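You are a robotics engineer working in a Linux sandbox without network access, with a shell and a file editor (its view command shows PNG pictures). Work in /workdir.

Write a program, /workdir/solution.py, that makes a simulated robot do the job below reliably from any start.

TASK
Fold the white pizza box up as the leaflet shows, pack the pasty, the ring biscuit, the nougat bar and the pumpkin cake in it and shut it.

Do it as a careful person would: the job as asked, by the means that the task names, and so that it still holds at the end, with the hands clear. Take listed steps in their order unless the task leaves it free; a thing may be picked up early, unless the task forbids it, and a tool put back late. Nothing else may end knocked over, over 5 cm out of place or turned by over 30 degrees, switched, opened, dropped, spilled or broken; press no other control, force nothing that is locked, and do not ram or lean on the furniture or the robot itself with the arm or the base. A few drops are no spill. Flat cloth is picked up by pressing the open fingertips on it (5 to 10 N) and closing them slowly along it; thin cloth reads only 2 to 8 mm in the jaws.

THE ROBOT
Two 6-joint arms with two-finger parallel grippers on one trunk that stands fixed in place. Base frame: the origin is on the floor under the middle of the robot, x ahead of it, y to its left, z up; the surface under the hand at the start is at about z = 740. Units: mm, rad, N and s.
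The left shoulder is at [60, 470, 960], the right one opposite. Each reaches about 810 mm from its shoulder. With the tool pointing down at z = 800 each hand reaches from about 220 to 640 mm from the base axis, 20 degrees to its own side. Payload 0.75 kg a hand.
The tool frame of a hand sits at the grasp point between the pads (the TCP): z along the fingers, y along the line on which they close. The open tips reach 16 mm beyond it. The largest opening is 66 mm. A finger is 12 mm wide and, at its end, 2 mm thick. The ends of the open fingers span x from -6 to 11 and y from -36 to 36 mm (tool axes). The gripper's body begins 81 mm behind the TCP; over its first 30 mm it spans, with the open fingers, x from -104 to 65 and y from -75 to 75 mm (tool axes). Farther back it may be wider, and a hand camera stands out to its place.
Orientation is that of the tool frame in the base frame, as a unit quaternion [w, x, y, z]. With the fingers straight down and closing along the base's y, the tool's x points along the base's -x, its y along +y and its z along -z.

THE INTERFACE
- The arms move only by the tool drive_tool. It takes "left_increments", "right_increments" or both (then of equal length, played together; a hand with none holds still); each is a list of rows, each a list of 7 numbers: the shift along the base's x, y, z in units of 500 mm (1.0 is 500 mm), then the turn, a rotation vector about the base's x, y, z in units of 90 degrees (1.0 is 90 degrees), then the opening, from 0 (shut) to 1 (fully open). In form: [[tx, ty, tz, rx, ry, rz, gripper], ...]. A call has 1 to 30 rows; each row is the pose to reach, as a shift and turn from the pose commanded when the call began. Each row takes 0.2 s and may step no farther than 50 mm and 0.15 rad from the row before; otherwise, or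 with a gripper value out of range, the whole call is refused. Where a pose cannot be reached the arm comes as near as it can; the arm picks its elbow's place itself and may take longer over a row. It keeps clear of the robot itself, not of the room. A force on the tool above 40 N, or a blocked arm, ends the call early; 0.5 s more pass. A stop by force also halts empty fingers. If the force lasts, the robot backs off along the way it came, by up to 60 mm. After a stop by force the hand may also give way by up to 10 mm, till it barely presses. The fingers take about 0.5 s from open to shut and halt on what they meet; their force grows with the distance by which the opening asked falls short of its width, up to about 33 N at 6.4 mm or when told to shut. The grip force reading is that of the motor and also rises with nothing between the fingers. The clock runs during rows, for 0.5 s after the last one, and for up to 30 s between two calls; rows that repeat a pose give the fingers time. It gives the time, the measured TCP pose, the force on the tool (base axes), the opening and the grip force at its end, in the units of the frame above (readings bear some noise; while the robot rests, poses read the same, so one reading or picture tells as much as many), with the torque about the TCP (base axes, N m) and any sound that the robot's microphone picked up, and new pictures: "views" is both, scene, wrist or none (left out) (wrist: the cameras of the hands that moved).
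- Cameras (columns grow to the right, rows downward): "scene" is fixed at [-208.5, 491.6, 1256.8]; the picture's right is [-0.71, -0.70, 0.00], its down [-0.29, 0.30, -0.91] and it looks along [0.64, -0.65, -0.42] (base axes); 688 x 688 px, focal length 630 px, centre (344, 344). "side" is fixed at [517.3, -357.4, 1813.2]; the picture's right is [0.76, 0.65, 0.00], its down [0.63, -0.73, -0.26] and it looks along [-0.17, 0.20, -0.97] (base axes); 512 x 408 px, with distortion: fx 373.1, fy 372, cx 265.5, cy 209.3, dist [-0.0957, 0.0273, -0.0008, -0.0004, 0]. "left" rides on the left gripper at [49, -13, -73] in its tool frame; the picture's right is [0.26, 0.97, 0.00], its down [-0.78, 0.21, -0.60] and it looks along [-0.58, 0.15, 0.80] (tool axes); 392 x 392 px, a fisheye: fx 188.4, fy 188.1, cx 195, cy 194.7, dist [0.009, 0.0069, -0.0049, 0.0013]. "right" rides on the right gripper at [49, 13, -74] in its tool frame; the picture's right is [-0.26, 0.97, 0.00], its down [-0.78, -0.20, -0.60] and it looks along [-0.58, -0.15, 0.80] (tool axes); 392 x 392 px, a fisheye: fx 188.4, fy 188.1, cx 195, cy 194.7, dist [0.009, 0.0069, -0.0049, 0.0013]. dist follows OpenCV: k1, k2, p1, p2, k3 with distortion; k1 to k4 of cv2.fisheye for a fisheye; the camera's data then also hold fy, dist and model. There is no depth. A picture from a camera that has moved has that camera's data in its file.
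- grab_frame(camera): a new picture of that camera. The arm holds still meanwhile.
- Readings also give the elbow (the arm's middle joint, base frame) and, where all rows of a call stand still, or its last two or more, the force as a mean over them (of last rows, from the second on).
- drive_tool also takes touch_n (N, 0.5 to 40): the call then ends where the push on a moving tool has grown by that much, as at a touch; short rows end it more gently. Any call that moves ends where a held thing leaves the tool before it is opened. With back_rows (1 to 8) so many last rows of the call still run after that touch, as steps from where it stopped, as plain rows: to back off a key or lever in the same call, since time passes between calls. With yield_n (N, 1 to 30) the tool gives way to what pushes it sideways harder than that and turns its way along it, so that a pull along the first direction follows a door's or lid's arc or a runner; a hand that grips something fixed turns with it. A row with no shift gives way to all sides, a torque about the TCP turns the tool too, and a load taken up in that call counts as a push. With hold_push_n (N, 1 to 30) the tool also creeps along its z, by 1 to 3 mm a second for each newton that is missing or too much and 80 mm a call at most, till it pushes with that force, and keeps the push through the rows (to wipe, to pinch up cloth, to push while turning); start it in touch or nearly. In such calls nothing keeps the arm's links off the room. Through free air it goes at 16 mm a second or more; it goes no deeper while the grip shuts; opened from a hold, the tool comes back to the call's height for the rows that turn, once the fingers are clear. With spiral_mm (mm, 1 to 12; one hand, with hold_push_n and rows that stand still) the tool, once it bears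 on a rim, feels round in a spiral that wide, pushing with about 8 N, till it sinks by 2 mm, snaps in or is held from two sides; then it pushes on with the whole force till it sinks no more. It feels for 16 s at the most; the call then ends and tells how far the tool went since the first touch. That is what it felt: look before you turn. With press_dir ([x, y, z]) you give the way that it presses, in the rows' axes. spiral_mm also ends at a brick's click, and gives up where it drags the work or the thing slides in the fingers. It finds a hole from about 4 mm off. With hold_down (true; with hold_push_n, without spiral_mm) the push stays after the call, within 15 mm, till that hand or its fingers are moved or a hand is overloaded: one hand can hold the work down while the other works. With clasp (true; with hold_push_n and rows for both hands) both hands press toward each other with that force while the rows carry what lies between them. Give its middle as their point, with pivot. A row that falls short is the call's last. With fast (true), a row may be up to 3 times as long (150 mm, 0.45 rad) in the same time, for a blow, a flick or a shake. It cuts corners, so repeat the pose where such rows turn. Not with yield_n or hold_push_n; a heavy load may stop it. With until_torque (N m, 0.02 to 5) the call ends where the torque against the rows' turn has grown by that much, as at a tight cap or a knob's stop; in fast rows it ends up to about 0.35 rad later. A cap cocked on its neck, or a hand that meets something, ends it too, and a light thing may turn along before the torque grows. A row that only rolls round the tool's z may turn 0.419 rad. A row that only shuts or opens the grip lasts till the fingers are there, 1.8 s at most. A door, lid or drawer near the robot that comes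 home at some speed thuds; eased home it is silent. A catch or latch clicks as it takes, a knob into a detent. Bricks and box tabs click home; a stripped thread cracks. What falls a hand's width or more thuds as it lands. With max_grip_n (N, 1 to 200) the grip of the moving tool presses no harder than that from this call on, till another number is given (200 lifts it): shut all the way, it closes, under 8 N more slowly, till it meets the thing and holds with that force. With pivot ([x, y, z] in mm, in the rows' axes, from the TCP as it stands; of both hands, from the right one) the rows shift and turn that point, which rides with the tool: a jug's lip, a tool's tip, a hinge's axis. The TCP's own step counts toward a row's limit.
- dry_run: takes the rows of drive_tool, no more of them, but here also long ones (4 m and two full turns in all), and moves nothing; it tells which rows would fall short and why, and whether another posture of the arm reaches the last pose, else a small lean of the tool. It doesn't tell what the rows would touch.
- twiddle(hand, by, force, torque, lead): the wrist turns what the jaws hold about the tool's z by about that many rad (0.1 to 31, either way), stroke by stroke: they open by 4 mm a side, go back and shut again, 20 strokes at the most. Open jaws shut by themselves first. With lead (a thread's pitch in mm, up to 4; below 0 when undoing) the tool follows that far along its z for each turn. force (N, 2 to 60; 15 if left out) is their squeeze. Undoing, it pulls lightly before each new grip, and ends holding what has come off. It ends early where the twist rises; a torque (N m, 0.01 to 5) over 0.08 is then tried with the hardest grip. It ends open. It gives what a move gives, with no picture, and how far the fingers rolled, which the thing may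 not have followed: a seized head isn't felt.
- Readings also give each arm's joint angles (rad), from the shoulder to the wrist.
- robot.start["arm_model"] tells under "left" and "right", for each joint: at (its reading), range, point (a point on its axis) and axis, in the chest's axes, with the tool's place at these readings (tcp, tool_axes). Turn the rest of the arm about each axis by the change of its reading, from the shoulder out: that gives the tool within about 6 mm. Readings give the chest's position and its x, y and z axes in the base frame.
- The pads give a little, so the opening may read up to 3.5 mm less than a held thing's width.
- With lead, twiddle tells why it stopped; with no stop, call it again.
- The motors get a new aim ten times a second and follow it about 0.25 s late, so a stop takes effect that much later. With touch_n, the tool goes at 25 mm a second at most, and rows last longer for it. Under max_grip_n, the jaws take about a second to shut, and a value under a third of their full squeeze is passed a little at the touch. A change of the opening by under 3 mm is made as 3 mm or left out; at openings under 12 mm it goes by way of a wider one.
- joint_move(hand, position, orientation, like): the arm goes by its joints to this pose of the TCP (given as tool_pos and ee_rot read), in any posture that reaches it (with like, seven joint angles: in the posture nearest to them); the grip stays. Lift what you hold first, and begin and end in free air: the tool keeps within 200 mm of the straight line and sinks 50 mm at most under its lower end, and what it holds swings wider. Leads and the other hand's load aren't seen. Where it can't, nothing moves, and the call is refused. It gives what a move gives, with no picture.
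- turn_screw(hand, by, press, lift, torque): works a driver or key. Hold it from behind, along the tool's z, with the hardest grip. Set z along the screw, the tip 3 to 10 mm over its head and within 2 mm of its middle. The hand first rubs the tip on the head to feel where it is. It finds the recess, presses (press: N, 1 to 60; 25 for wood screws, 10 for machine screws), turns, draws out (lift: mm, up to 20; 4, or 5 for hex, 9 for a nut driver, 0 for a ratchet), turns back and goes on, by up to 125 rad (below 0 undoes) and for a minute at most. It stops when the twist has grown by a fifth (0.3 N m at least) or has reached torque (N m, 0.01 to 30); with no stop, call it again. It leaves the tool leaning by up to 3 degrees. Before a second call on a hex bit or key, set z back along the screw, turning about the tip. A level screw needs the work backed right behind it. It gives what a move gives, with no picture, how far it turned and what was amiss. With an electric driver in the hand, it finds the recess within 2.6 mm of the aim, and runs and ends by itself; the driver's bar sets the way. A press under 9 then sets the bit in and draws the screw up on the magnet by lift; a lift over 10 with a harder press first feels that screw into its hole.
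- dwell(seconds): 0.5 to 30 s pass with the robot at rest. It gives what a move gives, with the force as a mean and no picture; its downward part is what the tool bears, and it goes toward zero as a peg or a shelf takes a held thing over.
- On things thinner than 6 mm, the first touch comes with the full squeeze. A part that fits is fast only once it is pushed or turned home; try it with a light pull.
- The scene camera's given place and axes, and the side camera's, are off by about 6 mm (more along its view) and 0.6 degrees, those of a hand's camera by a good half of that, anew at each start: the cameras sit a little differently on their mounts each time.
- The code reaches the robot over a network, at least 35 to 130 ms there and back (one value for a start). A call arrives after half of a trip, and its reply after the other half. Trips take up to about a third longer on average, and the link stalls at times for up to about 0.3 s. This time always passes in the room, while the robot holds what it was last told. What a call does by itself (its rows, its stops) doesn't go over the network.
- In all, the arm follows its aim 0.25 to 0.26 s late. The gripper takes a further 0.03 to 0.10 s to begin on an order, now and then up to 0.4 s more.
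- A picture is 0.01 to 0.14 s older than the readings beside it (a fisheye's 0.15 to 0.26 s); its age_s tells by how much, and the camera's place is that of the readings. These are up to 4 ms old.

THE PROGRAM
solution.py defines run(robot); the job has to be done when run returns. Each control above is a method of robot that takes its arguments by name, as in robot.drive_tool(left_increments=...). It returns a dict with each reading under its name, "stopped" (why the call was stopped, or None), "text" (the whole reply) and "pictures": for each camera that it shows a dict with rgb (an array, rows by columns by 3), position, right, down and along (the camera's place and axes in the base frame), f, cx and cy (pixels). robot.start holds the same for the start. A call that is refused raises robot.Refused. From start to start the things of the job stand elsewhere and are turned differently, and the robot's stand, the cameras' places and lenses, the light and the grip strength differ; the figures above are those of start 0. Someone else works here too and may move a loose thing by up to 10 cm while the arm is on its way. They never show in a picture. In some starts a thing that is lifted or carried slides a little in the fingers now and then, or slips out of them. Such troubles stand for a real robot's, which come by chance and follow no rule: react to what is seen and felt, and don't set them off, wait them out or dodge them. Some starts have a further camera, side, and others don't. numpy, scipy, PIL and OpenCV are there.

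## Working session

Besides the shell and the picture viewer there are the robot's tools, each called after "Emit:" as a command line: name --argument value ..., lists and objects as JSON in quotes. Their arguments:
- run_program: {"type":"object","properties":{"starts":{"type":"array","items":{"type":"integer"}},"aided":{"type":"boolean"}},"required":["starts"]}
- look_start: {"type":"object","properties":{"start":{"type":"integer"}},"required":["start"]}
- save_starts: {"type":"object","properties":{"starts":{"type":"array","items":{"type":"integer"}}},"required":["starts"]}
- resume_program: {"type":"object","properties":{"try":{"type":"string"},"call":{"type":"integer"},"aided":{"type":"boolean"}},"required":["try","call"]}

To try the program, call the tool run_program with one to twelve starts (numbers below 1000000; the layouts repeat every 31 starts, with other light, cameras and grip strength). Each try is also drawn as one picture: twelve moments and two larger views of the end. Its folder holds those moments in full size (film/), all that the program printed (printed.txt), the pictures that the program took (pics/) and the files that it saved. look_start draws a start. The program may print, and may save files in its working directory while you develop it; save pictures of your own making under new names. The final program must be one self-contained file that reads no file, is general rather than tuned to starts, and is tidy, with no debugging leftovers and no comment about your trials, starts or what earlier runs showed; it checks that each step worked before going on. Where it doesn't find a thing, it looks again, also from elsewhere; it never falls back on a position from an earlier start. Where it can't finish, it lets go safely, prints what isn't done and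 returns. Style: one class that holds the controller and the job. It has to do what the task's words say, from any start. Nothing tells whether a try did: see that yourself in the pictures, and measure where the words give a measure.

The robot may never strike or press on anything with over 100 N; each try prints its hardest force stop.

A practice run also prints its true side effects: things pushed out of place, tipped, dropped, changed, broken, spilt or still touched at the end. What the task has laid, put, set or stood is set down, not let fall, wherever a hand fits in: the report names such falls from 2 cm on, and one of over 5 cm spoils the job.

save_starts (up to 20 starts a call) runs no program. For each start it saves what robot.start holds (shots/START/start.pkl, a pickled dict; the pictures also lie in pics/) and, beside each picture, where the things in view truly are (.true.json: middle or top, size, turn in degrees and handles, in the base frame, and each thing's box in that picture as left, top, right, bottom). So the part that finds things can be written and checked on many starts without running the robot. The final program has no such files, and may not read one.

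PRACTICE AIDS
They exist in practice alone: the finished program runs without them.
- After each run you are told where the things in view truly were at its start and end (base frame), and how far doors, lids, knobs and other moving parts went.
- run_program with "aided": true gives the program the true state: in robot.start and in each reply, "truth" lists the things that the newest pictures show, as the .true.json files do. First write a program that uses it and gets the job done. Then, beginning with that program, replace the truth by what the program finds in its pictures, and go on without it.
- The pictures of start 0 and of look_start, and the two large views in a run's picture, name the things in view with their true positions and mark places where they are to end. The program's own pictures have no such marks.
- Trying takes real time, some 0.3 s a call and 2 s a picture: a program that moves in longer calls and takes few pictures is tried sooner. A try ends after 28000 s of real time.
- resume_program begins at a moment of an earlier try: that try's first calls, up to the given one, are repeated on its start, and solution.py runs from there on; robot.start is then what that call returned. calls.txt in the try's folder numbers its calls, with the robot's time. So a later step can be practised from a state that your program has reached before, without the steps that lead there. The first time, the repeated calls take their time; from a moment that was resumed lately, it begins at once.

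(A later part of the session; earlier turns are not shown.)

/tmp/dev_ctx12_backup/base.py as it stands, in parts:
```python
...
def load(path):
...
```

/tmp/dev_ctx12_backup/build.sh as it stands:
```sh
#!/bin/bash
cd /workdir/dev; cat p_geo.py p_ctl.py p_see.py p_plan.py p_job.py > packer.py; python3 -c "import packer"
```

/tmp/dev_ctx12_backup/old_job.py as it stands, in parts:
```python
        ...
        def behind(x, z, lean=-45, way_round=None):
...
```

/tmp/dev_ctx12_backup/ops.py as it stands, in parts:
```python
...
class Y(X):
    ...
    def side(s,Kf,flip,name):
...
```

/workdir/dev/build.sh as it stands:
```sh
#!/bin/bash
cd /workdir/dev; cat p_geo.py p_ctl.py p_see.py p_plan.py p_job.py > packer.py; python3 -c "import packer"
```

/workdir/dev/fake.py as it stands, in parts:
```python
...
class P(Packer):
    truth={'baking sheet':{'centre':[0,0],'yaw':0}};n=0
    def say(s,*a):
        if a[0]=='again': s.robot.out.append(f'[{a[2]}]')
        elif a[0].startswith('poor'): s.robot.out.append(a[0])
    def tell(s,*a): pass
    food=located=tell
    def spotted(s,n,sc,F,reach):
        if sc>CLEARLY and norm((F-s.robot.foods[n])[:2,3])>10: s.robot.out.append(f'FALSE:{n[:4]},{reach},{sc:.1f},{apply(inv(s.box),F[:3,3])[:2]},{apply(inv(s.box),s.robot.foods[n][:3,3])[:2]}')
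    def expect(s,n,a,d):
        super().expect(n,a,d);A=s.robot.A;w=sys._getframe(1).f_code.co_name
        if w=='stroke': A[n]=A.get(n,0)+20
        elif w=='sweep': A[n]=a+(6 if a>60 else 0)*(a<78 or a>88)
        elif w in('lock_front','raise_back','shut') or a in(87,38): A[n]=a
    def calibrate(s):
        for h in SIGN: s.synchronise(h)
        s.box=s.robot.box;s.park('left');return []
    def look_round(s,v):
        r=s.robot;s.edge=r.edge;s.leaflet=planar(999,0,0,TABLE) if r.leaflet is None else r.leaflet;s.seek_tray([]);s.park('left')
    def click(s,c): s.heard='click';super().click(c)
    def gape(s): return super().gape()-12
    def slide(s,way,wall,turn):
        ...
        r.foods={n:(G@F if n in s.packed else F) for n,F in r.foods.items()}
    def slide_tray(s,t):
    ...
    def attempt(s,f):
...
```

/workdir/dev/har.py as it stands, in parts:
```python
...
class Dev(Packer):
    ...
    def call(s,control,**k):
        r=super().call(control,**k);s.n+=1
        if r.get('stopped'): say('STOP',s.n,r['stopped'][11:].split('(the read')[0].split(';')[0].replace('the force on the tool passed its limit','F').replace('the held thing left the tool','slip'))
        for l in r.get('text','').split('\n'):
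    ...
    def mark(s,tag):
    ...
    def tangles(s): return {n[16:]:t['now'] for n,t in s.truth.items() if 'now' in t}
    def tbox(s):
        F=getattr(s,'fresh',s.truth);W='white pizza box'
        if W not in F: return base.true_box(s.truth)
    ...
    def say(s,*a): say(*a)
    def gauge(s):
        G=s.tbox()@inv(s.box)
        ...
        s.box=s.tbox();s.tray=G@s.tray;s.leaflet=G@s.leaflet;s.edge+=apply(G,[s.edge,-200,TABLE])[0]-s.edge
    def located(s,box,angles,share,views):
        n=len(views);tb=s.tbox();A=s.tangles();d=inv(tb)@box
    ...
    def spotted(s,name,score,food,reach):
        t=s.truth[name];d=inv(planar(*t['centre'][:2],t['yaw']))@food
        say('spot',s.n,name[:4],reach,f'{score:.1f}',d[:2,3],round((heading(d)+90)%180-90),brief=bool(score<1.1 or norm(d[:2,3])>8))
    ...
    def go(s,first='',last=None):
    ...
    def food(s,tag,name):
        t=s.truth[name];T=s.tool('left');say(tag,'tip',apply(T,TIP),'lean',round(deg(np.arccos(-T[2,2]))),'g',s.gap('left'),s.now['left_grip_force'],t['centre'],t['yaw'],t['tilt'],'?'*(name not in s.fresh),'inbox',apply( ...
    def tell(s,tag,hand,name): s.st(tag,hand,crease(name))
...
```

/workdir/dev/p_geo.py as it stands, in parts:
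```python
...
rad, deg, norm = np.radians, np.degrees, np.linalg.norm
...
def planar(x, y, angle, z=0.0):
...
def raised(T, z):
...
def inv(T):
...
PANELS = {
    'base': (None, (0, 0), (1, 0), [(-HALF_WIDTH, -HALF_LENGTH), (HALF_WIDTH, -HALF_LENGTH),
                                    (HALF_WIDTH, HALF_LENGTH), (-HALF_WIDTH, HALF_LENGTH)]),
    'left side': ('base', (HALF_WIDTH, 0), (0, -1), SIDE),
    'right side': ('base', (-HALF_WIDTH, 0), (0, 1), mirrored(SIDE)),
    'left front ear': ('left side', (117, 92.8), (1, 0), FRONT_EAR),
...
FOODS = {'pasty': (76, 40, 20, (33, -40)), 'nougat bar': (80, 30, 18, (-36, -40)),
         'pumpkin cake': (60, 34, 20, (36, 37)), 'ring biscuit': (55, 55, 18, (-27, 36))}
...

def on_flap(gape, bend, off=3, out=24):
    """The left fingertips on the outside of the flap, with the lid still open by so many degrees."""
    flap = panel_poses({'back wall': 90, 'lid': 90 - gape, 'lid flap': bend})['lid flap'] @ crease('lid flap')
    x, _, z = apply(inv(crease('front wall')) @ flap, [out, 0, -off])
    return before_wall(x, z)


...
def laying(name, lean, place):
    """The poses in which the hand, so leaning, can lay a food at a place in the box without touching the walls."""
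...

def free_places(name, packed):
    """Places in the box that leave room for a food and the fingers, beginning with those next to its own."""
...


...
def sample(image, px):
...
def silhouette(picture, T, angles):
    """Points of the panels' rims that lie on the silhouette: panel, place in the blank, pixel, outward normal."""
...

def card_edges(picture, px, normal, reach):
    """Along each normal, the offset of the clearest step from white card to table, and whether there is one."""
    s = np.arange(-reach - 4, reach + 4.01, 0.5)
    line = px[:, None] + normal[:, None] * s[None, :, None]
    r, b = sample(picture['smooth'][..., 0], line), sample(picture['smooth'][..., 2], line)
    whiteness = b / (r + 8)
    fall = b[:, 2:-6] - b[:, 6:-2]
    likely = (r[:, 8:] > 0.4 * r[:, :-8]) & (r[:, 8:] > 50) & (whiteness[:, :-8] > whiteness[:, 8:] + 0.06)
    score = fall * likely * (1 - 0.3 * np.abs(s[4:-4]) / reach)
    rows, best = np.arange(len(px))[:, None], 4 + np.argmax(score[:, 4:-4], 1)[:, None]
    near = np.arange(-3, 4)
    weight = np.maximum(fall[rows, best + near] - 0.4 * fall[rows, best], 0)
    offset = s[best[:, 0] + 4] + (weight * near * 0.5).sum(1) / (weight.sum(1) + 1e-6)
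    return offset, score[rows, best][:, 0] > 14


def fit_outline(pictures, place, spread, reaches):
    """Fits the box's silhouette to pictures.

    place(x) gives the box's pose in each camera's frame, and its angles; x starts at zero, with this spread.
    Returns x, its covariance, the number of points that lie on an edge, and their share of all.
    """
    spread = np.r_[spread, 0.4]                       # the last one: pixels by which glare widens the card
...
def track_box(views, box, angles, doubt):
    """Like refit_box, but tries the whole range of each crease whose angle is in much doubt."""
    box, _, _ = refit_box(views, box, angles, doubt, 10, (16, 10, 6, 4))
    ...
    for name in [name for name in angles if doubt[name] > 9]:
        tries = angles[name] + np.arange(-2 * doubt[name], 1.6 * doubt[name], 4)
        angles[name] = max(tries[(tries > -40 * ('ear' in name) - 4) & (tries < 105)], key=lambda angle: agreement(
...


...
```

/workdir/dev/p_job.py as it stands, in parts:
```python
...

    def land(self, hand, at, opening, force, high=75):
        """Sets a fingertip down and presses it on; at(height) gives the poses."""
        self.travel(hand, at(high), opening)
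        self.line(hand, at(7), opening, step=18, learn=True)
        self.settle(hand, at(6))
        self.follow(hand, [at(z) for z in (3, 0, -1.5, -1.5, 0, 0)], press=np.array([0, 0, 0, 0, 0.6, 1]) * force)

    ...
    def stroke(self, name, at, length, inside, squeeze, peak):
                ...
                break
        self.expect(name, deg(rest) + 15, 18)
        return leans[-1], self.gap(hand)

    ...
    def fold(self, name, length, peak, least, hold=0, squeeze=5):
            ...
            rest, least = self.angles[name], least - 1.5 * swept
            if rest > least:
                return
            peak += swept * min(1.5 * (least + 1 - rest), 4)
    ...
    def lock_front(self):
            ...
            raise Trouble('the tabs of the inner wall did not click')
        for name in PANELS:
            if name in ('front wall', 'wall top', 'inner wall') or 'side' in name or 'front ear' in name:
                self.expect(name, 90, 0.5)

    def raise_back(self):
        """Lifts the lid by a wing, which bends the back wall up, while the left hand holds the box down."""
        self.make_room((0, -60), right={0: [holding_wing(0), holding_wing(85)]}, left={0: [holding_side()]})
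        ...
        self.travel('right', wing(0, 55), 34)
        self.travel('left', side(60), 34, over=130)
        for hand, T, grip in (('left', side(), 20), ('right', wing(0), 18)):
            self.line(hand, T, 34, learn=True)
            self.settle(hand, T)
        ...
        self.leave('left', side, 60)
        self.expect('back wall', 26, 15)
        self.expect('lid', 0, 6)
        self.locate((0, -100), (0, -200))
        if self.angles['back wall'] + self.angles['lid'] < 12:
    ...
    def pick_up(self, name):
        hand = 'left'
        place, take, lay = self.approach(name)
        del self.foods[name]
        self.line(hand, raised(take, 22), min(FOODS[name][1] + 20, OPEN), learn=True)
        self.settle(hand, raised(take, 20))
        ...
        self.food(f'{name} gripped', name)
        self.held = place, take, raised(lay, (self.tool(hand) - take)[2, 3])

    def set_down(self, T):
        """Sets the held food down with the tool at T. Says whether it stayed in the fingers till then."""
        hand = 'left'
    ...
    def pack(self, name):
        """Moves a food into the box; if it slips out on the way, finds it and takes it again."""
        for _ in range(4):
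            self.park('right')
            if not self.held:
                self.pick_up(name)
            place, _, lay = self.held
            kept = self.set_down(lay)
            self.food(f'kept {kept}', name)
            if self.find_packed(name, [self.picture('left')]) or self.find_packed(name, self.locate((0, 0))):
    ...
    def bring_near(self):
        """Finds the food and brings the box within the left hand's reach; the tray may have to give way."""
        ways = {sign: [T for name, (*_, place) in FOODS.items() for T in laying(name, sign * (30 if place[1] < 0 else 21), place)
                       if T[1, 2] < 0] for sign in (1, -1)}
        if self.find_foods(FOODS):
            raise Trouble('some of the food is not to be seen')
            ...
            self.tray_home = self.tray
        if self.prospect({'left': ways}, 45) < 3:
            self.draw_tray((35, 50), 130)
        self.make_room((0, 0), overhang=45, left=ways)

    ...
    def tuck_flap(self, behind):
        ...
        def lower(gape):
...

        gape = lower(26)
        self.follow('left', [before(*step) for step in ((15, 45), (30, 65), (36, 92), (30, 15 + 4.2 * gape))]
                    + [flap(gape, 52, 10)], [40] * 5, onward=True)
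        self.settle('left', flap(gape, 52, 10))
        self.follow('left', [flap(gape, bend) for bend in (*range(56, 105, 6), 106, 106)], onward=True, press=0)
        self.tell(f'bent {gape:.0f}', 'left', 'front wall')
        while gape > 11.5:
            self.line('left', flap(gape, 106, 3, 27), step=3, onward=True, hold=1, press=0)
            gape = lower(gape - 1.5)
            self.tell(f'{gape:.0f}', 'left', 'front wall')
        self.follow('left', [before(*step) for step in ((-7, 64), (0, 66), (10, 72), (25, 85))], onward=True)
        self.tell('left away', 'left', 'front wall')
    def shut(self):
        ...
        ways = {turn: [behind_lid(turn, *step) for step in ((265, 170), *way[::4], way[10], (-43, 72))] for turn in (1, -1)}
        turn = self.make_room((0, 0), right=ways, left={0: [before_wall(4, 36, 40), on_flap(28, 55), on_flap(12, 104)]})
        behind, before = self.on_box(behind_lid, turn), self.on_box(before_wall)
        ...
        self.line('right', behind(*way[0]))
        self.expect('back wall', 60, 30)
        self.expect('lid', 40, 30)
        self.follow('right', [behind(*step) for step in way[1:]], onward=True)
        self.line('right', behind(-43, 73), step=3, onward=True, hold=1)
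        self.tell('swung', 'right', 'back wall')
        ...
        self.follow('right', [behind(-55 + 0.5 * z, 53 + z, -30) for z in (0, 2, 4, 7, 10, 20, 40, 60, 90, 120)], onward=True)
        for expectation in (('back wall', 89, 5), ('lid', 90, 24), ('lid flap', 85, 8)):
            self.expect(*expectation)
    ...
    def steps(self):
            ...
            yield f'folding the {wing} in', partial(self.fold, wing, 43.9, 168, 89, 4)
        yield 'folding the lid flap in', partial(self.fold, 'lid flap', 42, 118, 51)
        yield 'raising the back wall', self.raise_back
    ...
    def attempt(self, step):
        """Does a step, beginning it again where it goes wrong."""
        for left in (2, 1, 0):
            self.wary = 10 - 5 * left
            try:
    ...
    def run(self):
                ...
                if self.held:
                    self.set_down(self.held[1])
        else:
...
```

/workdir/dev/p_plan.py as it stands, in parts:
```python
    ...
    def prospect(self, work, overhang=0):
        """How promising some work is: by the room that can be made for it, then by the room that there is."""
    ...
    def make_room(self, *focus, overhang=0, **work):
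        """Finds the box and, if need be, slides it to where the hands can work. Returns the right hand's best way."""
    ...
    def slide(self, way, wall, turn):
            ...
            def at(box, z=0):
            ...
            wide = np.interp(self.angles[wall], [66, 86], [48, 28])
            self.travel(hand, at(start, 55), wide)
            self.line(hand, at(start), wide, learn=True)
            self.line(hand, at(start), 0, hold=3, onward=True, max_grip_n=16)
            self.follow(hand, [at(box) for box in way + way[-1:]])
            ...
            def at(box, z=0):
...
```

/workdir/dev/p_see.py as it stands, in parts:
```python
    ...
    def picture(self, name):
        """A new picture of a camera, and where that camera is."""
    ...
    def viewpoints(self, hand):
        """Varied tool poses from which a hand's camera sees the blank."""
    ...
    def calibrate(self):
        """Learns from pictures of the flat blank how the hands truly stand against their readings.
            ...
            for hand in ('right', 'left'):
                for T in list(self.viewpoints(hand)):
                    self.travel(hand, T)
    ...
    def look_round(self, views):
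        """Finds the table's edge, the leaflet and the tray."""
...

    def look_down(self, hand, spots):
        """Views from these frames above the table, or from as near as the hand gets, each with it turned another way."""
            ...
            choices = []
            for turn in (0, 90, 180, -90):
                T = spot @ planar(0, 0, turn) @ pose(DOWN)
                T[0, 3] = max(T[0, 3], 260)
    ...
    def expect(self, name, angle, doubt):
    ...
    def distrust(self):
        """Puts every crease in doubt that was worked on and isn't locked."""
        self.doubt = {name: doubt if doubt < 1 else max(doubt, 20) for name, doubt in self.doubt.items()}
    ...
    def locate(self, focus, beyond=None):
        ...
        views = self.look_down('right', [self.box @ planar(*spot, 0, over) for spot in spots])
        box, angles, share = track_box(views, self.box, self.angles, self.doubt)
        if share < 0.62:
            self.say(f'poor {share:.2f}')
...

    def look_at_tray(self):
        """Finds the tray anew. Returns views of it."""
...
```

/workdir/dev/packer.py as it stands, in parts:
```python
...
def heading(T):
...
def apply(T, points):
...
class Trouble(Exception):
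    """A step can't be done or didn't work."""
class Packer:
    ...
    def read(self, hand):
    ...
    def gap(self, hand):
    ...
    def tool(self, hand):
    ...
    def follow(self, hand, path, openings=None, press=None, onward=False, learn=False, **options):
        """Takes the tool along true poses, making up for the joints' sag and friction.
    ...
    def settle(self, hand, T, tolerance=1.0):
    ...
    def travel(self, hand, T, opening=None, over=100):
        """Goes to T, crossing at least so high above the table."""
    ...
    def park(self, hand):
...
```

```bash
cd /workdir/dev; cp -r /workdir/dev /tmp/dev_ctx13a 2>/dev/null; python - <<'E'
def sub(f,a,b,n=1):
    s=open(f).read();assert s.count(a)>=1,(f,a);open(f,'w').write(s.replace(a,b))
s=open('p_geo.py').read()
i=s.index('def card_edges');j=s.index('def fit_outline')
s=s[:i]+'''def card_edges(picture, px, normal, reach):
    """Along each normal, the offset of the clearest step from card to table, and whether there is one.

    The card is whiter than the table, or it is darker where it lies in shade and the table in the sun.
    """
    s = np.arange(-reach - 4, reach + 4.01, 0.5)
    line = px[:, None] + normal[:, None] * s[None, :, None]
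    r, g, b = (sample(picture['smooth'][..., i], line) for i in range(3))
    whiter = (b / (r + 8))[:, :-8] - (b / (r + 8))[:, 8:]
    fall, rise = b[:, 2:-6] - b[:, 6:-2], 0.7 * (g[:, 6:-2] - g[:, 2:-6])
    lit = fall * ((r[:, 8:] > 0.4 * r[:, :-8]) & (r[:, 8:] > 50) & (whiter > 0.06))
    shaded = rise * ((r[:, 8:] > 170) & (r[:, :-8] > 70) & (whiter > -0.12))
    score = np.maximum(lit, shaded) * (1 - 0.3 * np.abs(s[4:-4]) / reach)
    rows, best = np.arange(len(px))[:, None], 4 + np.argmax(score[:, 4:-4], 1)[:, None]
    near = np.arange(-3, 4)
    step = np.where(lit[rows, best] >= shaded[rows, best], fall[rows, best + near], rise[rows, best + near])
    weight = np.maximum(step - 0.4 * step[:, 3:4], 0)
    offset = s[best[:, 0] + 4] + (weight * near * 0.5).sum(1) / (weight.sum(1) + 1e-6)
    return offset, score[rows, best][:, 0] > 14


'''+s[j:]
open('p_geo.py','w').write(s)
sub('p_geo.py','np.arange(-2 * doubt[name], 1.6 * doubt[name], 4)','np.arange(-2 * doubt[name], 0.65 * doubt[name], 4)')
sub('p_geo.py','"""Like refit_box, but tries the whole range of each crease whose angle is in much doubt."""','"""Like refit_box, but tries the whole range of each crease in much doubt; it may have fallen far short."""')
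sub('p_geo.py','def on_flap(gape, bend, off=3, out=24):','def on_flap(gape, bend, off=3):')
sub('p_geo.py',"[out, 0, -off])","[min(3.3 * gape - 5, 34), 0, -off])")
sub('p_see.py','for T in list(self.viewpoints(hand)):','for T in self.viewpoints(hand):')
sub('p_see.py','def look_down(self, hand, spots):','def look_down(self, hand, spots, turns=(0, 90, 180, -90)):')
sub('p_see.py','for turn in (0, 90, 180, -90):\n                T = spot','for turn in turns:\n                T = spot')
sub('p_see.py',"""        box, angles, share = track_box(views, self.box, self.angles, self.doubt)
        if share < 0.62:""","""        if self.doubt.get('front wall', 0) > 3:           # its angle shows well only from outside
            views += self.look_down('right', [self.box @ planar(0, 175, -90, 160)], (-25, 25))
        box, angles, share = track_box(views, self.box, self.angles, self.doubt)
        if share < 0.62:""")
sub('p_see.py','"""Puts every crease in doubt that was worked on and isn\'t locked."""','"""Puts every crease in doubt that was worked on and isn\'t settled for good."""')
sub('p_job.py',"self.expect(name, deg(rest) + 15, 18)","self.expect(name, deg(rest) + 22, 19)")
sub('p_job.py',"            if rest > least:\n","            if swept and rest > least:\n")
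sub('p_job.py',"partial(self.fold, 'lid flap', 42, 118, 51)","partial(self.fold, 'lid flap', 42, 112, 46)")
sub('p_job.py',"""        self.expect('back wall', 26, 15)
        self.expect('lid', 0, 6)
""","""        for name in PANELS:
            if 'wing' in name or 'back ear' in name:
                self.expect(name, 92, 0.5)
        self.expect('back wall', 26, 15)
        self.expect('lid', -2, 3)
""")
sub('p_job.py',"""        gape = lower(26)
        self.follow('left', [before(*step) for step in ((15, 45), (30, 65), (36, 92), (30, 15 + 4.2 * gape))]
                    + [flap(gape, 52, 10)], [40] * 5, onward=True)
        self.settle('left', flap(gape, 52, 10))
        self.follow('left', [flap(gape, bend) for bend in (*range(56, 105, 6), 106, 106)], onward=True, press=0)""",
"""        gape = lower(25)
        self.follow('left', [before(*step) for step in ((15, 45), (30, 65), (38, 92), (34, 15 + 4.2 * gape))]
                    + [flap(gape, 52, 10)], [40] * 5, onward=True)
        self.settle('left', flap(gape, 52, 10))
        self.follow('left', [flap(gape, bend) for bend in (*range(56, 122, 5), 124, 124)], onward=True, press=0)""")
sub('p_job.py',"""        while gape > 11.5:
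            self.line('left', flap(gape, 106, 3, 27), step=3, onward=True, hold=1, press=0)""","""        while gape > 9.5:
            self.line('left', flap(gape, 124), step=3, onward=True, hold=1, press=0)""")
sub('p_job.py',"((-7, 64), (0, 66), (10, 72), (25, 85))","((-8, 62), (0, 65), (10, 72), (25, 85))")
sub('p_job.py',"on_flap(28, 55), on_flap(12, 104)]","on_flap(28, 55), on_flap(12, 124)]")
sub('p_job.py',"""        self.expect('back wall', 60, 30)
        self.expect('lid', 40, 30)
        self.follow('right', [behind(*step) for step in way[1:]], onward=True)
""","""        self.expect('back wall', 75, 30)
        self.expect('lid', 50, 30)
        self.follow('right', [behind(*step) for step in way[1:]], onward=True)
""")
sub('p_job.py',"(('back wall', 89, 5), ('lid', 90, 24), ('lid flap', 85, 8))","(('back wall', 85, 0.5), ('lid', 92, 24), ('lid flap', 75, 20))")
sub('p_job.py',"for left in (2, 1, 0):\n            self.wary = 10 - 5 * left","for left in (3, 2, 1, 0):\n            self.wary = 12 - 4 * left")
E
./build.sh; python - <<'E'
import os;os.environ['OMP_NUM_THREADS']='1'
from vis import *
rng=np.random.default_rng(0);ok=[];bad=[]
for s in (310,312,313,319,320,323,334):
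    for e in pickle.load(open(f'/workdir/runs/097_start{s}/log.pkl','rb')):
        if 'land' in e:
            p=dict(e['p'],smooth=cv2.GaussianBlur(np.float32(e['p']['rgb']),(0,0),0.7))
            def sh(box):
                _,_,px,nn=silhouette(p,inv(e['cam'])@box,e['angles']);return card_edges(p,px,nn,6)[1].mean() if len(px)>20 else 1
            ok.append(sh(e['box']))
            for d in (20,50,90):
                a=rng.uniform(0,7);bad.append((d,sh(planar(d*np.cos(a),d*np.sin(a),0)@e['box'])))
print(np.round(sorted(ok)[:14],2).tolist());bad=np.array(bad)
for d in (20,50,90): print(d,np.percentile(bad[bad[:,0]==d,1],[10,50,75,90]).round(2).tolist())
E
```

```text
[0.49, 0.5, 0.5, 0.51, 0.52, 0.65, 0.68, 0.73, 0.76, 0.77, 0.77, 0.77, 0.78, 0.8]
20 [0.15, 0.37, 0.53, 0.73]
50 [0.02, 0.16, 0.3, 0.4]
90 [0.01, 0.12, 0.22, 0.38]
```

```bash
cd /workdir/dev; python - <<'E'
def sub(f,a,b,n=1):
    s=open(f).read();assert s.count(a)>=1,(f,a);open(f,'w').write(s.replace(a,b))
sub('p_see.py','''    def look_at_tray(self):''','''    def check_box(self, hand):
        """Makes sure by a hand's camera that the box still stands where it was last seen."""
        picture, camera = self.picture(hand)
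        _, _, px, normal = silhouette(picture, inv(camera) @ self.box, self.angles)
        self.checked(hand, len(px), len(px) and card_edges(picture, px, normal, 6)[1].mean())
        if self.wary < 8 and len(px) > 40 and card_edges(picture, px, normal, 6)[1].mean() < 0.4:
            raise Trouble('the box is not where it was')

    def look_at_tray(self):''')
sub('p_job.py','''        self.travel(hand, at(high), opening)
        self.line(hand, at(7)''','''        self.travel(hand, at(high), opening)
        if hand == 'right' and high > 50:
            self.check_box(hand)
        self.line(hand, at(7)''')
sub('p_plan.py','''            self.travel(hand, at(start, 55), wide)
''','''            self.travel(hand, at(start, 55), wide)
            self.check_box(hand)
''')
sub('p_job.py','''        self.travel('left', side(60), 34, over=130)
''','''        self.travel('left', side(60), 34, over=130)
        self.check_box('right')
''')
sub('p_geo.py','''def free_places(''','''def packing():
    """For each way of leaning, the poses in which the left hand lays all the foods."""
    return {sign: [T for name, (*_, place) in FOODS.items() for T in laying(name, sign * (30 if place[1] < 0 else 21), place)
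                   if T[1, 2] < 0] for sign in (1, -1)}


def free_places(''')
sub('p_job.py','''        ways = {sign: [T for name, (*_, place) in FOODS.items() for T in laying(name, sign * (30 if place[1] < 0 else 21), place)
                       if T[1, 2] < 0] for sign in (1, -1)}
''','')
sub('p_job.py',"self.prospect({'left': ways}, 45)","self.prospect({'left': packing()}, 45)")
sub('p_job.py',"overhang=45, left=ways)","overhang=45, left=packing())")
sub('p_job.py',"self.held = place, take, raised(lay, (self.tool(hand) - take)[2, 3])","self.held = place, take, inv(self.box) @ raised(lay, (self.tool(hand) - take)[2, 3])")
sub('p_job.py','''        hand = 'left'
        self.travel(hand, raised(T, 70), over=92)
        if self.gap(hand) > 10:
''','''        hand = 'left'
        if self.gap(hand) > 10:
''')
sub('p_job.py','''"""Sets the held food down with the tool at T. Says whether it stayed in the fingers till then."""''','''"""From above, sets the held food down with the tool at T. Says whether it stayed in the fingers till then."""''')
sub('p_job.py','''        for _ in range(4):
            self.park('right')
            if not self.held:
                self.pick_up(name)
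            place, _, lay = self.held
            kept = self.set_down(lay)
''','''        if self.wary:
            self.make_room((0, 0), overhang=45, left=packing())
        for _ in range(4):
            self.park('right')
            if not self.held:
                self.pick_up(name)
            place, _, lay = self.held
            self.travel('left', raised(self.box @ lay, 70), over=92)
            self.check_box('left')
            kept = self.set_down(self.box @ lay)
''')
sub('p_job.py','''                    self.set_down(self.held[1])''','''                    self.travel('left', raised(self.held[1], 70), over=92)
                    self.set_down(self.held[1])''')
s=open('har.py').read();i=s.index('    def land(');j=s.index('    def go(')
open('har.py','w').write(s[:i]+"    def checked(s,hand,n,share): s.log[-1]['land']=1;say('check',s.n,hand,n,f'{share:.2f}',brief=share<.55)\n"+s[j:])
sub('fake.py','food=located=tell','food=located=checked=tell')
E
./build.sh; cat > ../solution.py <<'E'
import sys; sys.path.insert(0,'/workdir/dev')
from har import *
@main
def run(robot):
    c=Dev(robot); c.attempt(lambda: c.look_round(c.calibrate())); c.gauge(); c.mark('cal'); c.go()
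E
timeout 550 python fake.py 0 0 2 6 9 15 18 21 27
```

```text
0 in4 tray3 fo >400,-256,5 pr >380,-304,-10 lo >380,-196,-5 fo >350,-316,20 ra >400,-196,5 br T130 >350,-76,15 pu >400,-196,5 T128 OK 32s
2 in4 tray0 fo >380,-316,-0 lo >380,-196,-5 fo >390,-100,-10 fo >390,-196,0 br >320,-76,5 OK 29s
6 in4 tray0 fo >400,-196,5 pr >400,-244,-10 lo >400,-196,-0 fo >430,-244,25 ra >400,-196,5 br >350,-76,15 OK 28s
9 in4 tray0 fo >450,-196,-18 sw >400,-196,5 pr >410,-244,-10 lo >400,-196,-0 fo >430,-244,25 ra >400,-196,5 br >350,-76,15 sh >400,-196,5 OK 29s
15 in4 tray2 pr >400,-244,-10 lo >400,-196,-0 fo >440,-136,-15 br >350,-76,15 pa T75 pu T75 OK 29s
18 in4 tray2 fo >400,-196,0 pr >400,-244,-10 lo >400,-196,-0 fo >440,-136,-15 br >350,-76,15 pa T48 pu T49 OK 29s
21 in4 tray3 fo >400,-244,0 pr >410,-244,-10 lo >400,-196,0 fo >400,-256,25 ra >400,-196,5 br T130 >350,-76,15 pu >400,-196,5 T128 OK 32s
27 in4 tray2 fo >440,-196,-15 sw >400,-196,5 pr >410,-244,-10 lo >400,-196,0 fo >440,-136,-15 br >350,-76,15 pa T120 pu >400,-196,5 T120 OK 31s
```

```bash
cd /workdir/dev; python - <<'E'
s=open('har.py').read()
i=s.index('    def gauge(');j=s.index('    def located(')
s=s[:i]+"    def gauge(s): s.G=s.box@inv(s.tbox0());say('gauge',s.box[:2,3]-s.tbox0()[:2,3],round(heading(s.G),1))\n    G=np.eye(4)\n    def tbox(s): return s.G@s.tbox0()\n"+s[j:]
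s=s.replace("    def tbox(s):\n        F=","    def tbox0(s):\n        F=")
s=s.replace("d=inv(planar(*t['centre'][:2],t['yaw']))@food","d=inv(s.G@planar(*t['centre'][:2],t['yaw']))@food")
s=s.replace("apply(inv(s.box),t['centre'])","apply(inv(s.box)@s.G,t['centre'])")
s=s.replace("        if r.get('stopped'): say(","        if r.get('stopped'): (detail if 'left the tool' in r['stopped'] else say)(")
open('har.py','w').write(s)
E
grep -n "tbox0" har.py | cut -c1-120; python -c "import har"
```

```text
39:    def tbox0(s):
54:    def gauge(s): s.G=s.box@inv(s.tbox0());say('gauge',s.box[:2,3]-s.tbox0()[:2,3],round(heading(s.G),1))
56:    def tbox(s): return s.G@s.tbox0()
88:    c=Dev(robot,('036_start1',48));G=c.tbox0=base.true_box(pickle.load(open('/workdir/runs/036_start1/states.pkl','rb
```

Emit:
run_program --starts '[345,347,353,355,356,357,359,360,361,362,364,366]' --aided true

```text
start 345: the program ran to its end; ended at 1326 s after 605 calls; force stops 0; side effects: none; picture: runs/098_start345/film.png
truly, at the start (base frame, mm): white pizza box middle [424.0, -236.0, 741.0], turned -174.0 degrees; pasty middle [559.0, 68.0, 754.0], turned -92.0 degrees; white pizza box inside top [424.0, -237.0, 742.0], turned -174.0 degrees; ring biscuit middle [484.0, 88.0, 753.0], turned -96.0 degrees; nougat bar middle [414.0, 77.0, 753.0], turned -99.0 degrees; pumpkin cake middle [358.0, 94.0, 754.0], turned -94.0 degrees; baking sheet middle [461.0, 79.0, 744.0], turned -96.0 degrees; white pizza box right side middle [308.0, -248.0, 741.0], turned to 0.0 degrees (shut 90.0, open 0.0); white pizza box back wall middle [437.0, -356.0, 741.0], turned to -0.0 degrees (shut 90.0, open 0.0); white pizza box inner wall middle [406.0, -60.0, 741.0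], turned to 0.0 degrees (shut 90.0, open 0.0); white pizza box front wall middle [412.0, -115.0, 741.0], turned to -0.0 degrees (shut 90.0, open 0.0); white pizza box left side middle [540.0, -224.0, 741.0], turned to 0.0 degrees (shut 90.0, open 0.0); white pizza box right back ear middle [321.0, -368.0, 741.0], turned to 0.0 degrees (shut 90.0, open 0.0); white pizza box wall top middle [409.0, -87.0, 741.0], turned to -0.0 degrees (shut 90.0, open 0.0); white pizza box right front ear middle [296.0, -126.0, 741.0], turned to -0.0 degrees (shut 90.0, open 0.0); white pizza box left back ear middle [553.0, -343.0, 741.0], turned to 0.0 degrees (shut 90.0, open 0.0)
truly, at the end (base frame, mm): white pizza box middle [424.0, -236.0, 741.0], turned -174.0 degrees; pasty middle [559.0, 68.0, 754.0], turned -92.0 degrees; white pizza box inside top [424.0, -237.0, 742.0], turned -174.0 degrees; ring biscuit middle [484.0, 88.0, 753.0], turned -96.0 degrees; nougat bar middle [414.0, 77.0, 753.0], turned -99.0 degrees; pumpkin cake middle [358.0, 94.0, 754.0], turned -94.0 degrees; white pizza box right side middle [308.0, -248.0, 741.0], turned to 0.0 degrees (shut 90.0, open 0.0); white pizza box right back ear middle [321.0, -368.0, 741.0], turned to 0.0 degrees (shut 90.0, open 0.0); white pizza box back wall middle [437.0, -356.0, 741.0], turned to -0.0 degrees (shut 90.0, open 0.0); white pizza box right front ear middle [296.0, -126.0, 741.0], turned to -0.0 degrees (shut 90.0, open 0.0); white pizza box right lid wing middle [343.0, -487.0, 741.0], turned to 0.0 degrees (shut 90.0, open 0.0); white pizza box front wall middle [412.0, -115.0, 741.0], turned to -0.0 degrees (shut 90.0, open 0.0); white pizza box lid middle [449.0, -472.0, 741.0], turned to 0.0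 degrees (shut 90.0, open 0.0); white pizza box left side middle [540.0, -224.0, 741.0], turned to 0.0 degrees (shut 90.0, open 0.0); white pizza box left back ear middle [553.0, -343.0, 741.0], turned to 0.0 degrees (shut 90.0, open 0.0); white pizza box wall top middle [409.0, -87.0, 741.0], turned to -0.0 degrees (shut 90.0, open 0.0)
truly, parts that move: white pizza box right side turns from 90 (shut) to 0 (open) degrees: 0 at the start, 0 to 0 on the way, 0 at the end; white pizza box back wall turns from 90 (shut) to 0 (open) degrees: -0 at the start, -0 to -0 on the way, -0 at the end; white pizza box inner wall turns from 90 (shut) to 0 (open) degrees: 0 at the start, 0 to 0 on the way, 0 at the end; white pizza box front wall turns from 90 (shut) to 0 (open) degrees: -0 at the start, -0 to -0 on the way, -0 at the end; white pizza box left side turns from 90 (shut) to 0 (open) degrees: 0 at the start, 0 to 0 on the way, 0 at the end; white pizza box right back ear turns from 90 (shut) to 0 (open) degrees: 0 at the start, 0 to 0 on the way, 0 at the end; white pizza box wall top turns from 90 (shut) to 0 (open) degrees: -0 at the start, -0 to -0 on the way, -0 at the end; white pizza box right front ear turns from 90 (shut) to 0 (open) degrees: -0 at the start, -0 to -0 on the way, -0 at the end

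start 347: the program ran to its end; ended at 1347 s after 607 calls; force stops 0; side effects: none; picture: runs/098_start347/film.png
truly, at the start (base frame, mm): white pizza box middle [375.0, -160.0, 741.0], turned -173.0 degrees; pasty middle [304.0, 338.0, 754.0], turned 9.0 degrees; white pizza box inside top [375.0, -161.0, 742.0], turned -173.0 degrees; ring biscuit middle [299.0, 261.0, 753.0], turned 5.0 degrees; nougat bar middle [323.0, 195.0, 753.0], turned 2.0 degrees; pumpkin cake middle [319.0, 136.0, 754.0], turned 7.0 degrees; white pizza box front wall middle [360.0, -40.0, 741.0], turned to -0.0 degrees (shut 90.0, open 0.0); white pizza box wall top middle [356.0, -12.0, 741.0], turned to -0.0 degrees (shut 90.0, open 0.0); white pizza box inner wall middle [353.0, 16.0, 741.0], turned to 0.0 degrees (shut 90.0, open 0.0); white pizza box right front ear middle [244.0, -53.0, 741.0], turned to -0.0 degrees (shut 90.0, open 0.0); white pizza box left front ear middle [475.0, -24.0, 741.0], turned to -0.0 degrees (shut 90.0, open 0.0); white pizza box right side middle [259.0, -174.0, 741.0], turned to 0.0 degrees (shut 90.0, open 0.0); white pizza box left side middle [491.0, -145.0, 741.0], turned to 0.0 degrees (shut 90.0, open 0.0); baking sheet middle [313.0, 240.0, 744.0], turned 5.0 degrees; white pizza box back wall middle [390.0, -280.0, 741.0], turned to -0.0 degrees (shut 90.0, open 0.0); white pizza box right back ear middle [275.0, -294.0, 741.0], turned to 0.0 degrees (shut 90.0, open 0.0)
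truly, at the end (base frame, mm): white pizza box middle [375.0, -160.0, 741.0], turned -173.0 degrees; pasty middle [304.0, 338.0, 754.0], turned 9.0 degrees; white pizza box inside top [375.0, -161.0, 742.0], turned -173.0 degrees; ring biscuit middle [299.0, 261.0, 753.0], turned 5.0 degrees; nougat bar middle [323.0, 195.0, 753.0], turned 2.0 degrees; pumpkin cake middle [319.0, 136.0, 754.0], turned 7.0 degrees; white pizza box back wall middle [390.0, -280.0, 741.0], turned to -0.0 degrees (shut 90.0, open 0.0); white pizza box right back ear middle [275.0, -294.0, 741.0], turned to 0.0 degrees (shut 90.0, open 0.0); baking sheet middle [313.0, 240.0, 744.0], turned 5.0 degrees; white pizza box lid middle [405.0, -395.0, 741.0], turned to 0.0 degrees (shut 90.0, open 0.0); white pizza box right lid wing middle [299.0, -412.0, 741.0], turned to 0.0 degrees (shut 90.0, open 0.0); white pizza box right side middle [259.0, -174.0, 741.0], turned to 0.0 degrees (shut 90.0, open 0.0); white pizza box left back ear middle [506.0, -264.0, 741.0], turned to 0.0 degrees (shut 90.0, open 0.0); white pizza box left lid wing middle [512.0, -385.0, 741.0], turned to 0.0 degrees (shut 90.0, open 0.0); white pizza box left side middle [491.0, -145.0, 741.0], turned to 0.0 degrees (shut 90.0, open 0.0); white pizza box lid flap middle [419.0, -507.0, 741.0], turned to 0.0 degrees (shut 90.0, open 0.0)
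truly, parts that move: white pizza box front wall turns from 90 (shut) to 0 (open) degrees: -0 at the start, -0 to -0 on the way, -0 at the end; white pizza box wall top turns from 90 (shut) to 0 (open) degrees: -0 at the start, -0 to -0 on the way, -0 at the end; white pizza box inner wall turns from 90 (shut) to 0 (open) degrees: 0 at the start, 0 to 0 on the way, 0 at the end; white pizza box right front ear turns from 90 (shut) to 0 (open) degrees: -0 at the start, -0 to -0 on the way, -0 at the end; white pizza box left front ear turns from 90 (shut) to 0 (open) degrees: -0 at the start, -0 to -0 on the way, -0 at the end; white pizza box right side turns from 90 (shut) to 0 (open) degrees: 0 at the start, 0 to 0 on the way, 0 at the end; white pizza box left side turns from 90 (shut) to 0 (open) degrees: 0 at the start, 0 to 0 on the way, 0 at the end; white pizza box back wall turns from 90 (shut) to 0 (open) degrees: -0 at the start, -0 to -0 on the way, -0 at the end

start 353: the program ran to its end; ended at 1988 s after 888 calls; force stops 1, the hardest at 42 N; side effects: none; picture: runs/098_start353/film.png
truly, at the start (base frame, mm): white pizza box middle [408.0, -245.0, 741.0], turned 163.0 degrees; pasty middle [383.0, 122.0, 754.0], turned 79.0 degrees; white pizza box inside top [407.0, -246.0, 742.0], turned 163.0 degrees; ring biscuit middle [454.0, 90.0, 753.0], turned 75.0 degrees; nougat bar middle [524.0, 90.0, 753.0], turned 72.0 degrees; pumpkin cake middle [577.0, 65.0, 754.0], turned 77.0 degrees; white pizza box right front ear middle [333.0, -94.0, 741.0], turned to 0.0 degrees (shut 90.0, open 0.0); white pizza box right side middle [296.0, -210.0, 741.0], turned to 0.0 degrees (shut 90.0, open 0.0); white pizza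 box front wall middle [444.0, -129.0, 741.0], turned to 0.0 degrees (shut 90.0, open 0.0); white pizza box wall top middle [452.0, -102.0, 741.0], turned to 0.0 degrees (shut 90.0, open 0.0); white pizza box inner wall middle [460.0, -76.0, 741.0], turned to 0.0 degrees (shut 90.0, open 0.0); white pizza box right back ear middle [261.0, -325.0, 741.0], turned to 0.0 degrees (shut 90.0, open 0.0); white pizza box left front ear middle [555.0, -163.0, 741.0], turned to 0.0 degrees (shut 90.0, open 0.0); baking sheet middle [478.0, 96.0, 744.0], turned 75.0 degrees; white pizza box back wall middle [372.0, -360.0, 741.0], turned to -0.0 degrees (shut 90.0, open 0.0); white pizza box left side middle [519.0, -279.0, 741.0], turned to -0.0 degrees (shut 90.0, open 0.0)
truly, at the end (base frame, mm): white pizza box middle [323.0, -84.0, 741.0], turned -170.0 degrees; pasty middle [363.0, -119.0, 752.0], turned 100.0 degrees; white pizza box inside top [323.0, -86.0, 742.0], turned -170.0 degrees; ring biscuit middle [290.0, -51.0, 751.0], turned 34.0 degrees; nougat bar middle [294.0, -133.0, 751.0], turned 101.0 degrees; pumpkin cake middle [350.0, -42.0, 752.0], turned 101.0 degrees; white pizza box back wall middle [339.0, -179.0, 767.0], turned to 87.9 degrees (shut 90.0, open 0.0); white pizza box lid middle [324.0, -90.0, 793.0], turned to 91.1 degrees (shut 90.0, open 0.0); white pizza box right back ear middle [276.0, -186.0, 767.0], turned to 90.7 degrees (shut 90.0, open 0.0); white pizza box left back ear middle [401.0, -163.0, 767.0], turned to 93.1 degrees (shut 90.0, open 0.0); white pizza box right lid wing middle [237.0, -101.0, 773.0], turned to 89.6 degrees (shut 90.0, open 0.0); white pizza box left lid wing middle [407.0, -72.0, 774.0], turned to 95.6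 degrees (shut 90.0, open 0.0); white pizza box right side middle [233.0, -100.0, 767.0], turned to 89.4 degrees (shut 90.0, open 0.0); white pizza box left side middle [413.0, -69.0, 767.0], turned to 89.5 degrees (shut 90.0, open 0.0); white pizza box wall top middle [307.0, 7.0, 792.0], turned to 88.3 degrees (shut 90.0, open 0.0); white pizza box lid flap middle [308.0, 0.0, 774.0], turned to 88.6 degrees (shut 90.0, open 0.0)
truly, parts that move: white pizza box right front ear turns from 90 (shut) to 0 (open) degrees: 0 at the start, -2 to 150.4 on the way, 89.6 at the end; white pizza box right side turns from 90 (shut) to 0 (open) degrees: 0 at the start, 0 to 136.6 on the way, 89.4 at the end; white pizza box front wall turns from 90 (shut) to 0 (open) degrees: 0 at the start, -0.1 to 90.6 on the way, 89.4 at the end; white pizza box wall top turns from 90 (shut) to 0 (open) degrees: 0 at the start, 0 to 147.2 on the way, 88.3 at the end; white pizza box inner wall turns from 90 (shut) to 0 (open) degrees: 0 at the start, 0 to 106.9 on the way, 90.9 at the end; white pizza box right back ear turns from 90 (shut) to 0 (open) degrees: 0 at the start, -2 to 154.2 on the way, 90.7 at the end; white pizza box left front ear turns from 90 (shut) to 0 (open) degrees: 0 at the start, -3.7 to 147.7 on the way, 89.6 at the end; white pizza box back wall turns from 90 (shut) to 0 (open) degrees: -0 at the start, -2.7 to 90.7 on the way, 87.9 at the end

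start 355: the program ran to its end; ended at 2142 s after 966 calls; force stops 1, the hardest at 40 N; side effects: none; picture: runs/098_start355/film.png
truly, at the start (base frame, mm): white pizza box middle [368.0, -240.0, 741.0], turned 178.0 degrees; pasty middle [555.0, 115.0, 754.0], turned -79.0 degrees; white pizza box inside top [368.0, -241.0, 742.0], turned 178.0 degrees; ring biscuit middle [477.0, 117.0, 753.0], turned -83.0 degrees; nougat bar middle [412.0, 91.0, 753.0], turned -86.0 degrees; pumpkin cake middle [353.0, 94.0, 754.0], turned -81.0 degrees; white pizza box front wall middle [373.0, -119.0, 741.0], turned to -0.0 degrees (shut 90.0, open 0.0); white pizza box wall top middle [374.0, -91.0, 741.0], turned to -0.0 degrees (shut 90.0, open 0.0); baking sheet middle [457.0, 103.0, 744.0], turned -83.0 degrees; white pizza box inner wall middle [375.0, -63.0, 741.0], turned to 0.0 degrees (shut 90.0, open 0.0); white pizza box right front ear middle [257.0, -113.0, 741.0], turned to -0.0 degrees (shut 90.0, open 0.0); white pizza box right side middle [252.0, -235.0, 741.0], turned to -0.0 degrees (shut 90.0, open 0.0); white pizza box left front ear middle [489.0, -122.0, 741.0], turned to -0.0 degrees (shut 90.0, open 0.0); white pizza box left side middle [485.0, -244.0, 741.0], turned to 0.0 degrees (shut 90.0, open 0.0); white pizza box back wall middle [363.0, -361.0, 741.0], turned to -0.0 degrees (shut 90.0, open 0.0); white pizza box right back ear middle [247.0, -355.0, 741.0], turned to 0.0 degrees (shut 90.0, open 0.0)
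truly, at the end (base frame, mm): white pizza box middle [406.0, -187.0, 741.0], turned -175.0 degrees; pasty middle [441.0, -225.0, 753.0], turned -85.0 degrees; white pizza box inside top [406.0, -188.0, 742.0], turned -175.0 degrees; ring biscuit middle [376.0, -152.0, 751.0], turned -125.0 degrees; nougat bar middle [374.0, -232.0, 751.0], turned -85.0 degrees; pumpkin cake middle [438.0, -147.0, 752.0], turned -85.0 degrees; white pizza box back wall middle [414.0, -283.0, 767.0], turned to 87.9 degrees (shut 90.0, open 0.0); white pizza box lid middle [406.0, -193.0, 793.0], turned to 91.2 degrees (shut 90.0, open 0.0); white pizza box right back ear middle [350.0, -283.0, 767.0], turned to 92.1 degrees (shut 90.0, open 0.0); white pizza box left back ear middle [477.0, -272.0, 767.0], turned to 93.0 degrees (shut 90.0, open 0.0); white pizza box right lid wing middle [319.0, -196.0, 773.0], turned to 89.8 degrees (shut 90.0, open 0.0); white pizza box left lid wing middle [491.0, -182.0, 773.0], turned to 94.5 degrees (shut 90.0, open 0.0); white pizza box right side middle [315.0, -194.0, 767.0], turned to 89.5 degrees (shut 90.0, open 0.0); white pizza box left side middle [497.0, -179.0, 767.0], turned to 89.5 degrees (shut 90.0, open 0.0); white pizza box wall top middle [398.0, -94.0, 792.0], turned to 86.9 degrees (shut 90.0, open 0.0); white pizza box lid flap middle [399.0, -101.0, 774.0], turned to 88.5 degrees (shut 90.0, open 0.0)
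truly, parts that move: white pizza box front wall turns from 90 (shut) to 0 (open) degrees: -0 at the start, -0.1 to 94.2 on the way, 89.5 at the end; white pizza box wall top turns from 90 (shut) to 0 (open) degrees: -0 at the start, -0 to 143.8 on the way, 86.9 at the end; white pizza box inner wall turns from 90 (shut) to 0 (open) degrees: 0 at the start, -0.5 to 107.4 on the way, 92.3 at the end; white pizza box right front ear turns from 90 (shut) to 0 (open) degrees: -0 at the start, -2.9 to 148.4 on the way, 89.6 at the end; white pizza box right side turns from 90 (shut) to 0 (open) degrees: -0 at the start, -0 to 136.4 on the way, 89.5 at the end; white pizza box left front ear turns from 90 (shut) to 0 (open) degrees: -0 at the start, -6.8 to 146.4 on the way, 89.6 at the end; white pizza box left side turns from 90 (shut) to 0 (open) degrees: 0 at the start, 0 to 139.6 on the way, 89.5 at the end; white pizza box back wall turns from 90 (shut) to 0 (open) degrees: -0 at the start, -2.9 to 90.8 on the way, 87.9 at the end

start 356: the program ran to its end; ended at 2155 s after 974 calls; force stops 0; side effects: none; picture: runs/098_start356/film.png
truly, at the start (base frame, mm): white pizza box middle [384.0, -156.0, 741.0], turned -170.0 degrees; pasty middle [612.0, 100.0, 754.0], turned -114.0 degrees; white pizza box inside top [384.0, -157.0, 742.0], turned -170.0 degrees; ring biscuit middle [550.0, 147.0, 753.0], turned -118.0 degrees; nougat bar middle [482.0, 163.0, 753.0], turned -121.0 degrees; pumpkin cake middle [435.0, 200.0, 754.0], turned -116.0 degrees; white pizza box right side middle [269.0, -175.0, 741.0], turned to 0.0 degrees (shut 90.0, open 0.0); white pizza box front wall middle [363.0, -36.0, 741.0], turned to -0.0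 degrees (shut 90.0, open 0.0); white pizza box right front ear middle [248.0, -55.0, 741.0], turned to -0.0 degrees (shut 90.0, open 0.0); baking sheet middle [525.0, 147.0, 744.0], turned -118.0 degrees; white pizza box wall top middle [359.0, -9.0, 741.0], turned to -0.0 degrees (shut 90.0, open 0.0); white pizza box inner wall middle [354.0, 19.0, 741.0], turned to 0.0 degrees (shut 90.0, open 0.0); white pizza box back wall middle [404.0, -275.0, 741.0], turned to -0.0 degrees (shut 90.0, open 0.0); white pizza box right back ear middle [289.0, -294.0, 741.0], turned to 0.0 degrees (shut 90.0, open 0.0); white pizza box left side middle [499.0, -136.0, 741.0], turned to 0.0 degrees (shut 90.0, open 0.0); white pizza box left front ear middle [478.0, -16.0, 741.0], turned to -0.0 degrees (shut 90.0, open 0.0)
truly, at the end (base frame, mm): white pizza box middle [405.0, -190.0, 741.0], turned -175.0 degrees; pasty middle [439.0, -230.0, 752.0], turned -85.0 degrees; white pizza box inside top [405.0, -191.0, 742.0], turned -175.0 degrees; ring biscuit middle [373.0, -158.0, 751.0], turned -21.0 degrees; nougat bar middle [372.0, -237.0, 751.0], turned -84.0 degrees; pumpkin cake middle [437.0, -158.0, 752.0], turned -84.0 degrees; white pizza box back wall middle [414.0, -286.0, 767.0], turned to 87.8 degrees (shut 90.0, open 0.0); white pizza box lid middle [405.0, -196.0, 793.0], turned to 91.1 degrees (shut 90.0, open 0.0); white pizza box right back ear middle [350.0, -287.0, 767.0], turned to 92.6 degrees (shut 90.0, open 0.0); white pizza box left back ear middle [477.0, -275.0, 767.0], turned to 92.9 degrees (shut 90.0, open 0.0); white pizza box right lid wing middle [318.0, -200.0, 773.0], turned to 89.7 degrees (shut 90.0, open 0.0); white pizza box left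 lid wing middle [490.0, -184.0, 773.0], turned to 94.5 degrees (shut 90.0, open 0.0); white pizza box right side middle [314.0, -199.0, 767.0], turned to 89.5 degrees (shut 90.0, open 0.0); white pizza box left side middle [496.0, -181.0, 767.0], turned to 89.5 degrees (shut 90.0, open 0.0); white pizza box wall top middle [396.0, -97.0, 792.0], turned to 89.9 degrees (shut 90.0, open 0.0); white pizza box lid flap middle [397.0, -105.0, 774.0], turned to 88.5 degrees (shut 90.0, open 0.0)
truly, parts that move: white pizza box right side turns from 90 (shut) to 0 (open) degrees: 0 at the start, 0 to 137.7 on the way, 89.5 at the end; white pizza box front wall turns from 90 (shut) to 0 (open) degrees: -0 at the start, -0 to 90.5 on the way, 89.4 at the end; white pizza box right front ear turns from 90 (shut) to 0 (open) degrees: -0 at the start, -3.8 to 150 on the way, 89.6 at the end; white pizza box wall top turns from 90 (shut) to 0 (open) degrees: -0 at the start, -0 to 147.9 on the way, 89.9 at the end; white pizza box inner wall turns from 90 (shut) to 0 (open) degrees: 0 at the start, 0 to 104.5 on the way, 89.3 at the end; white pizza box back wall turns from 90 (shut) to 0 (open) degrees: -0 at the start, -2.8 to 90.8 on the way, 87.8 at the end; white pizza box right back ear turns from 90 (shut) to 0 (open) degrees: 0 at the start, -3.8 to 156.7 on the way, 92.6 at the end; white pizza box left side turns from 90 (shut) to 0 (open) degrees: 0 at the start, 0 to 141.5 on the way, 89.5 at the end

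start 357: the program ran to its end; ended at 2705 s after 1237 calls; force stops 1, the hardest at 40 N; side effects: bake sheet was pushed out of place; bake pasty was dropped, not set down; pasty was let fall 7 cm into its place; picture: runs/098_start357/film.png
truly, at the start (base frame, mm): white pizza box middle [389.0, -174.0, 741.0], turned 174.0 degrees; pasty middle [442.0, 247.0, 754.0], turned 84.0 degrees; white pizza box inside top [389.0, -175.0, 742.0], turned 174.0 degrees; ring biscuit middle [516.0, 222.0, 753.0], turned 80.0 degrees; nougat bar middle [586.0, 228.0, 753.0], turned 77.0 degrees; pumpkin cake middle [641.0, 209.0, 754.0], turned 82.0 degrees; white pizza box front wall middle [401.0, -53.0, 741.0], turned to -0.0 degrees (shut 90.0, open 0.0); white pizza box wall top middle [404.0, -25.0, 741.0], turned to -0.0 degrees (shut 90.0, open 0.0); white pizza box right front ear middle [286.0, -40.0, 741.0], turned to -0.0 degrees (shut 90.0, open 0.0); white pizza box inner wall middle [407.0, 2.0, 741.0], turned to -0.0 degrees (shut 90.0, open 0.0); white pizza box right side middle [273.0, -162.0, 741.0], turned to 0.0 degrees (shut 90.0, open 0.0); white pizza box left front ear middle [517.0, -64.0, 741.0], turned to -0.0 degrees (shut 90.0, open 0.0); baking sheet middle [539.0, 230.0, 744.0], turned 80.0 degrees; white pizza box left side middle [505.0, -186.0, 741.0], turned to 0.0 degrees (shut 90.0, open 0.0); white pizza box back wall middle [377.0, -294.0, 741.0], turned to -0.0 degrees (shut 90.0, open 0.0); white pizza box right back ear middle [261.0, -282.0, 741.0], turned to 0.0 degrees (shut 90.0, open 0.0)
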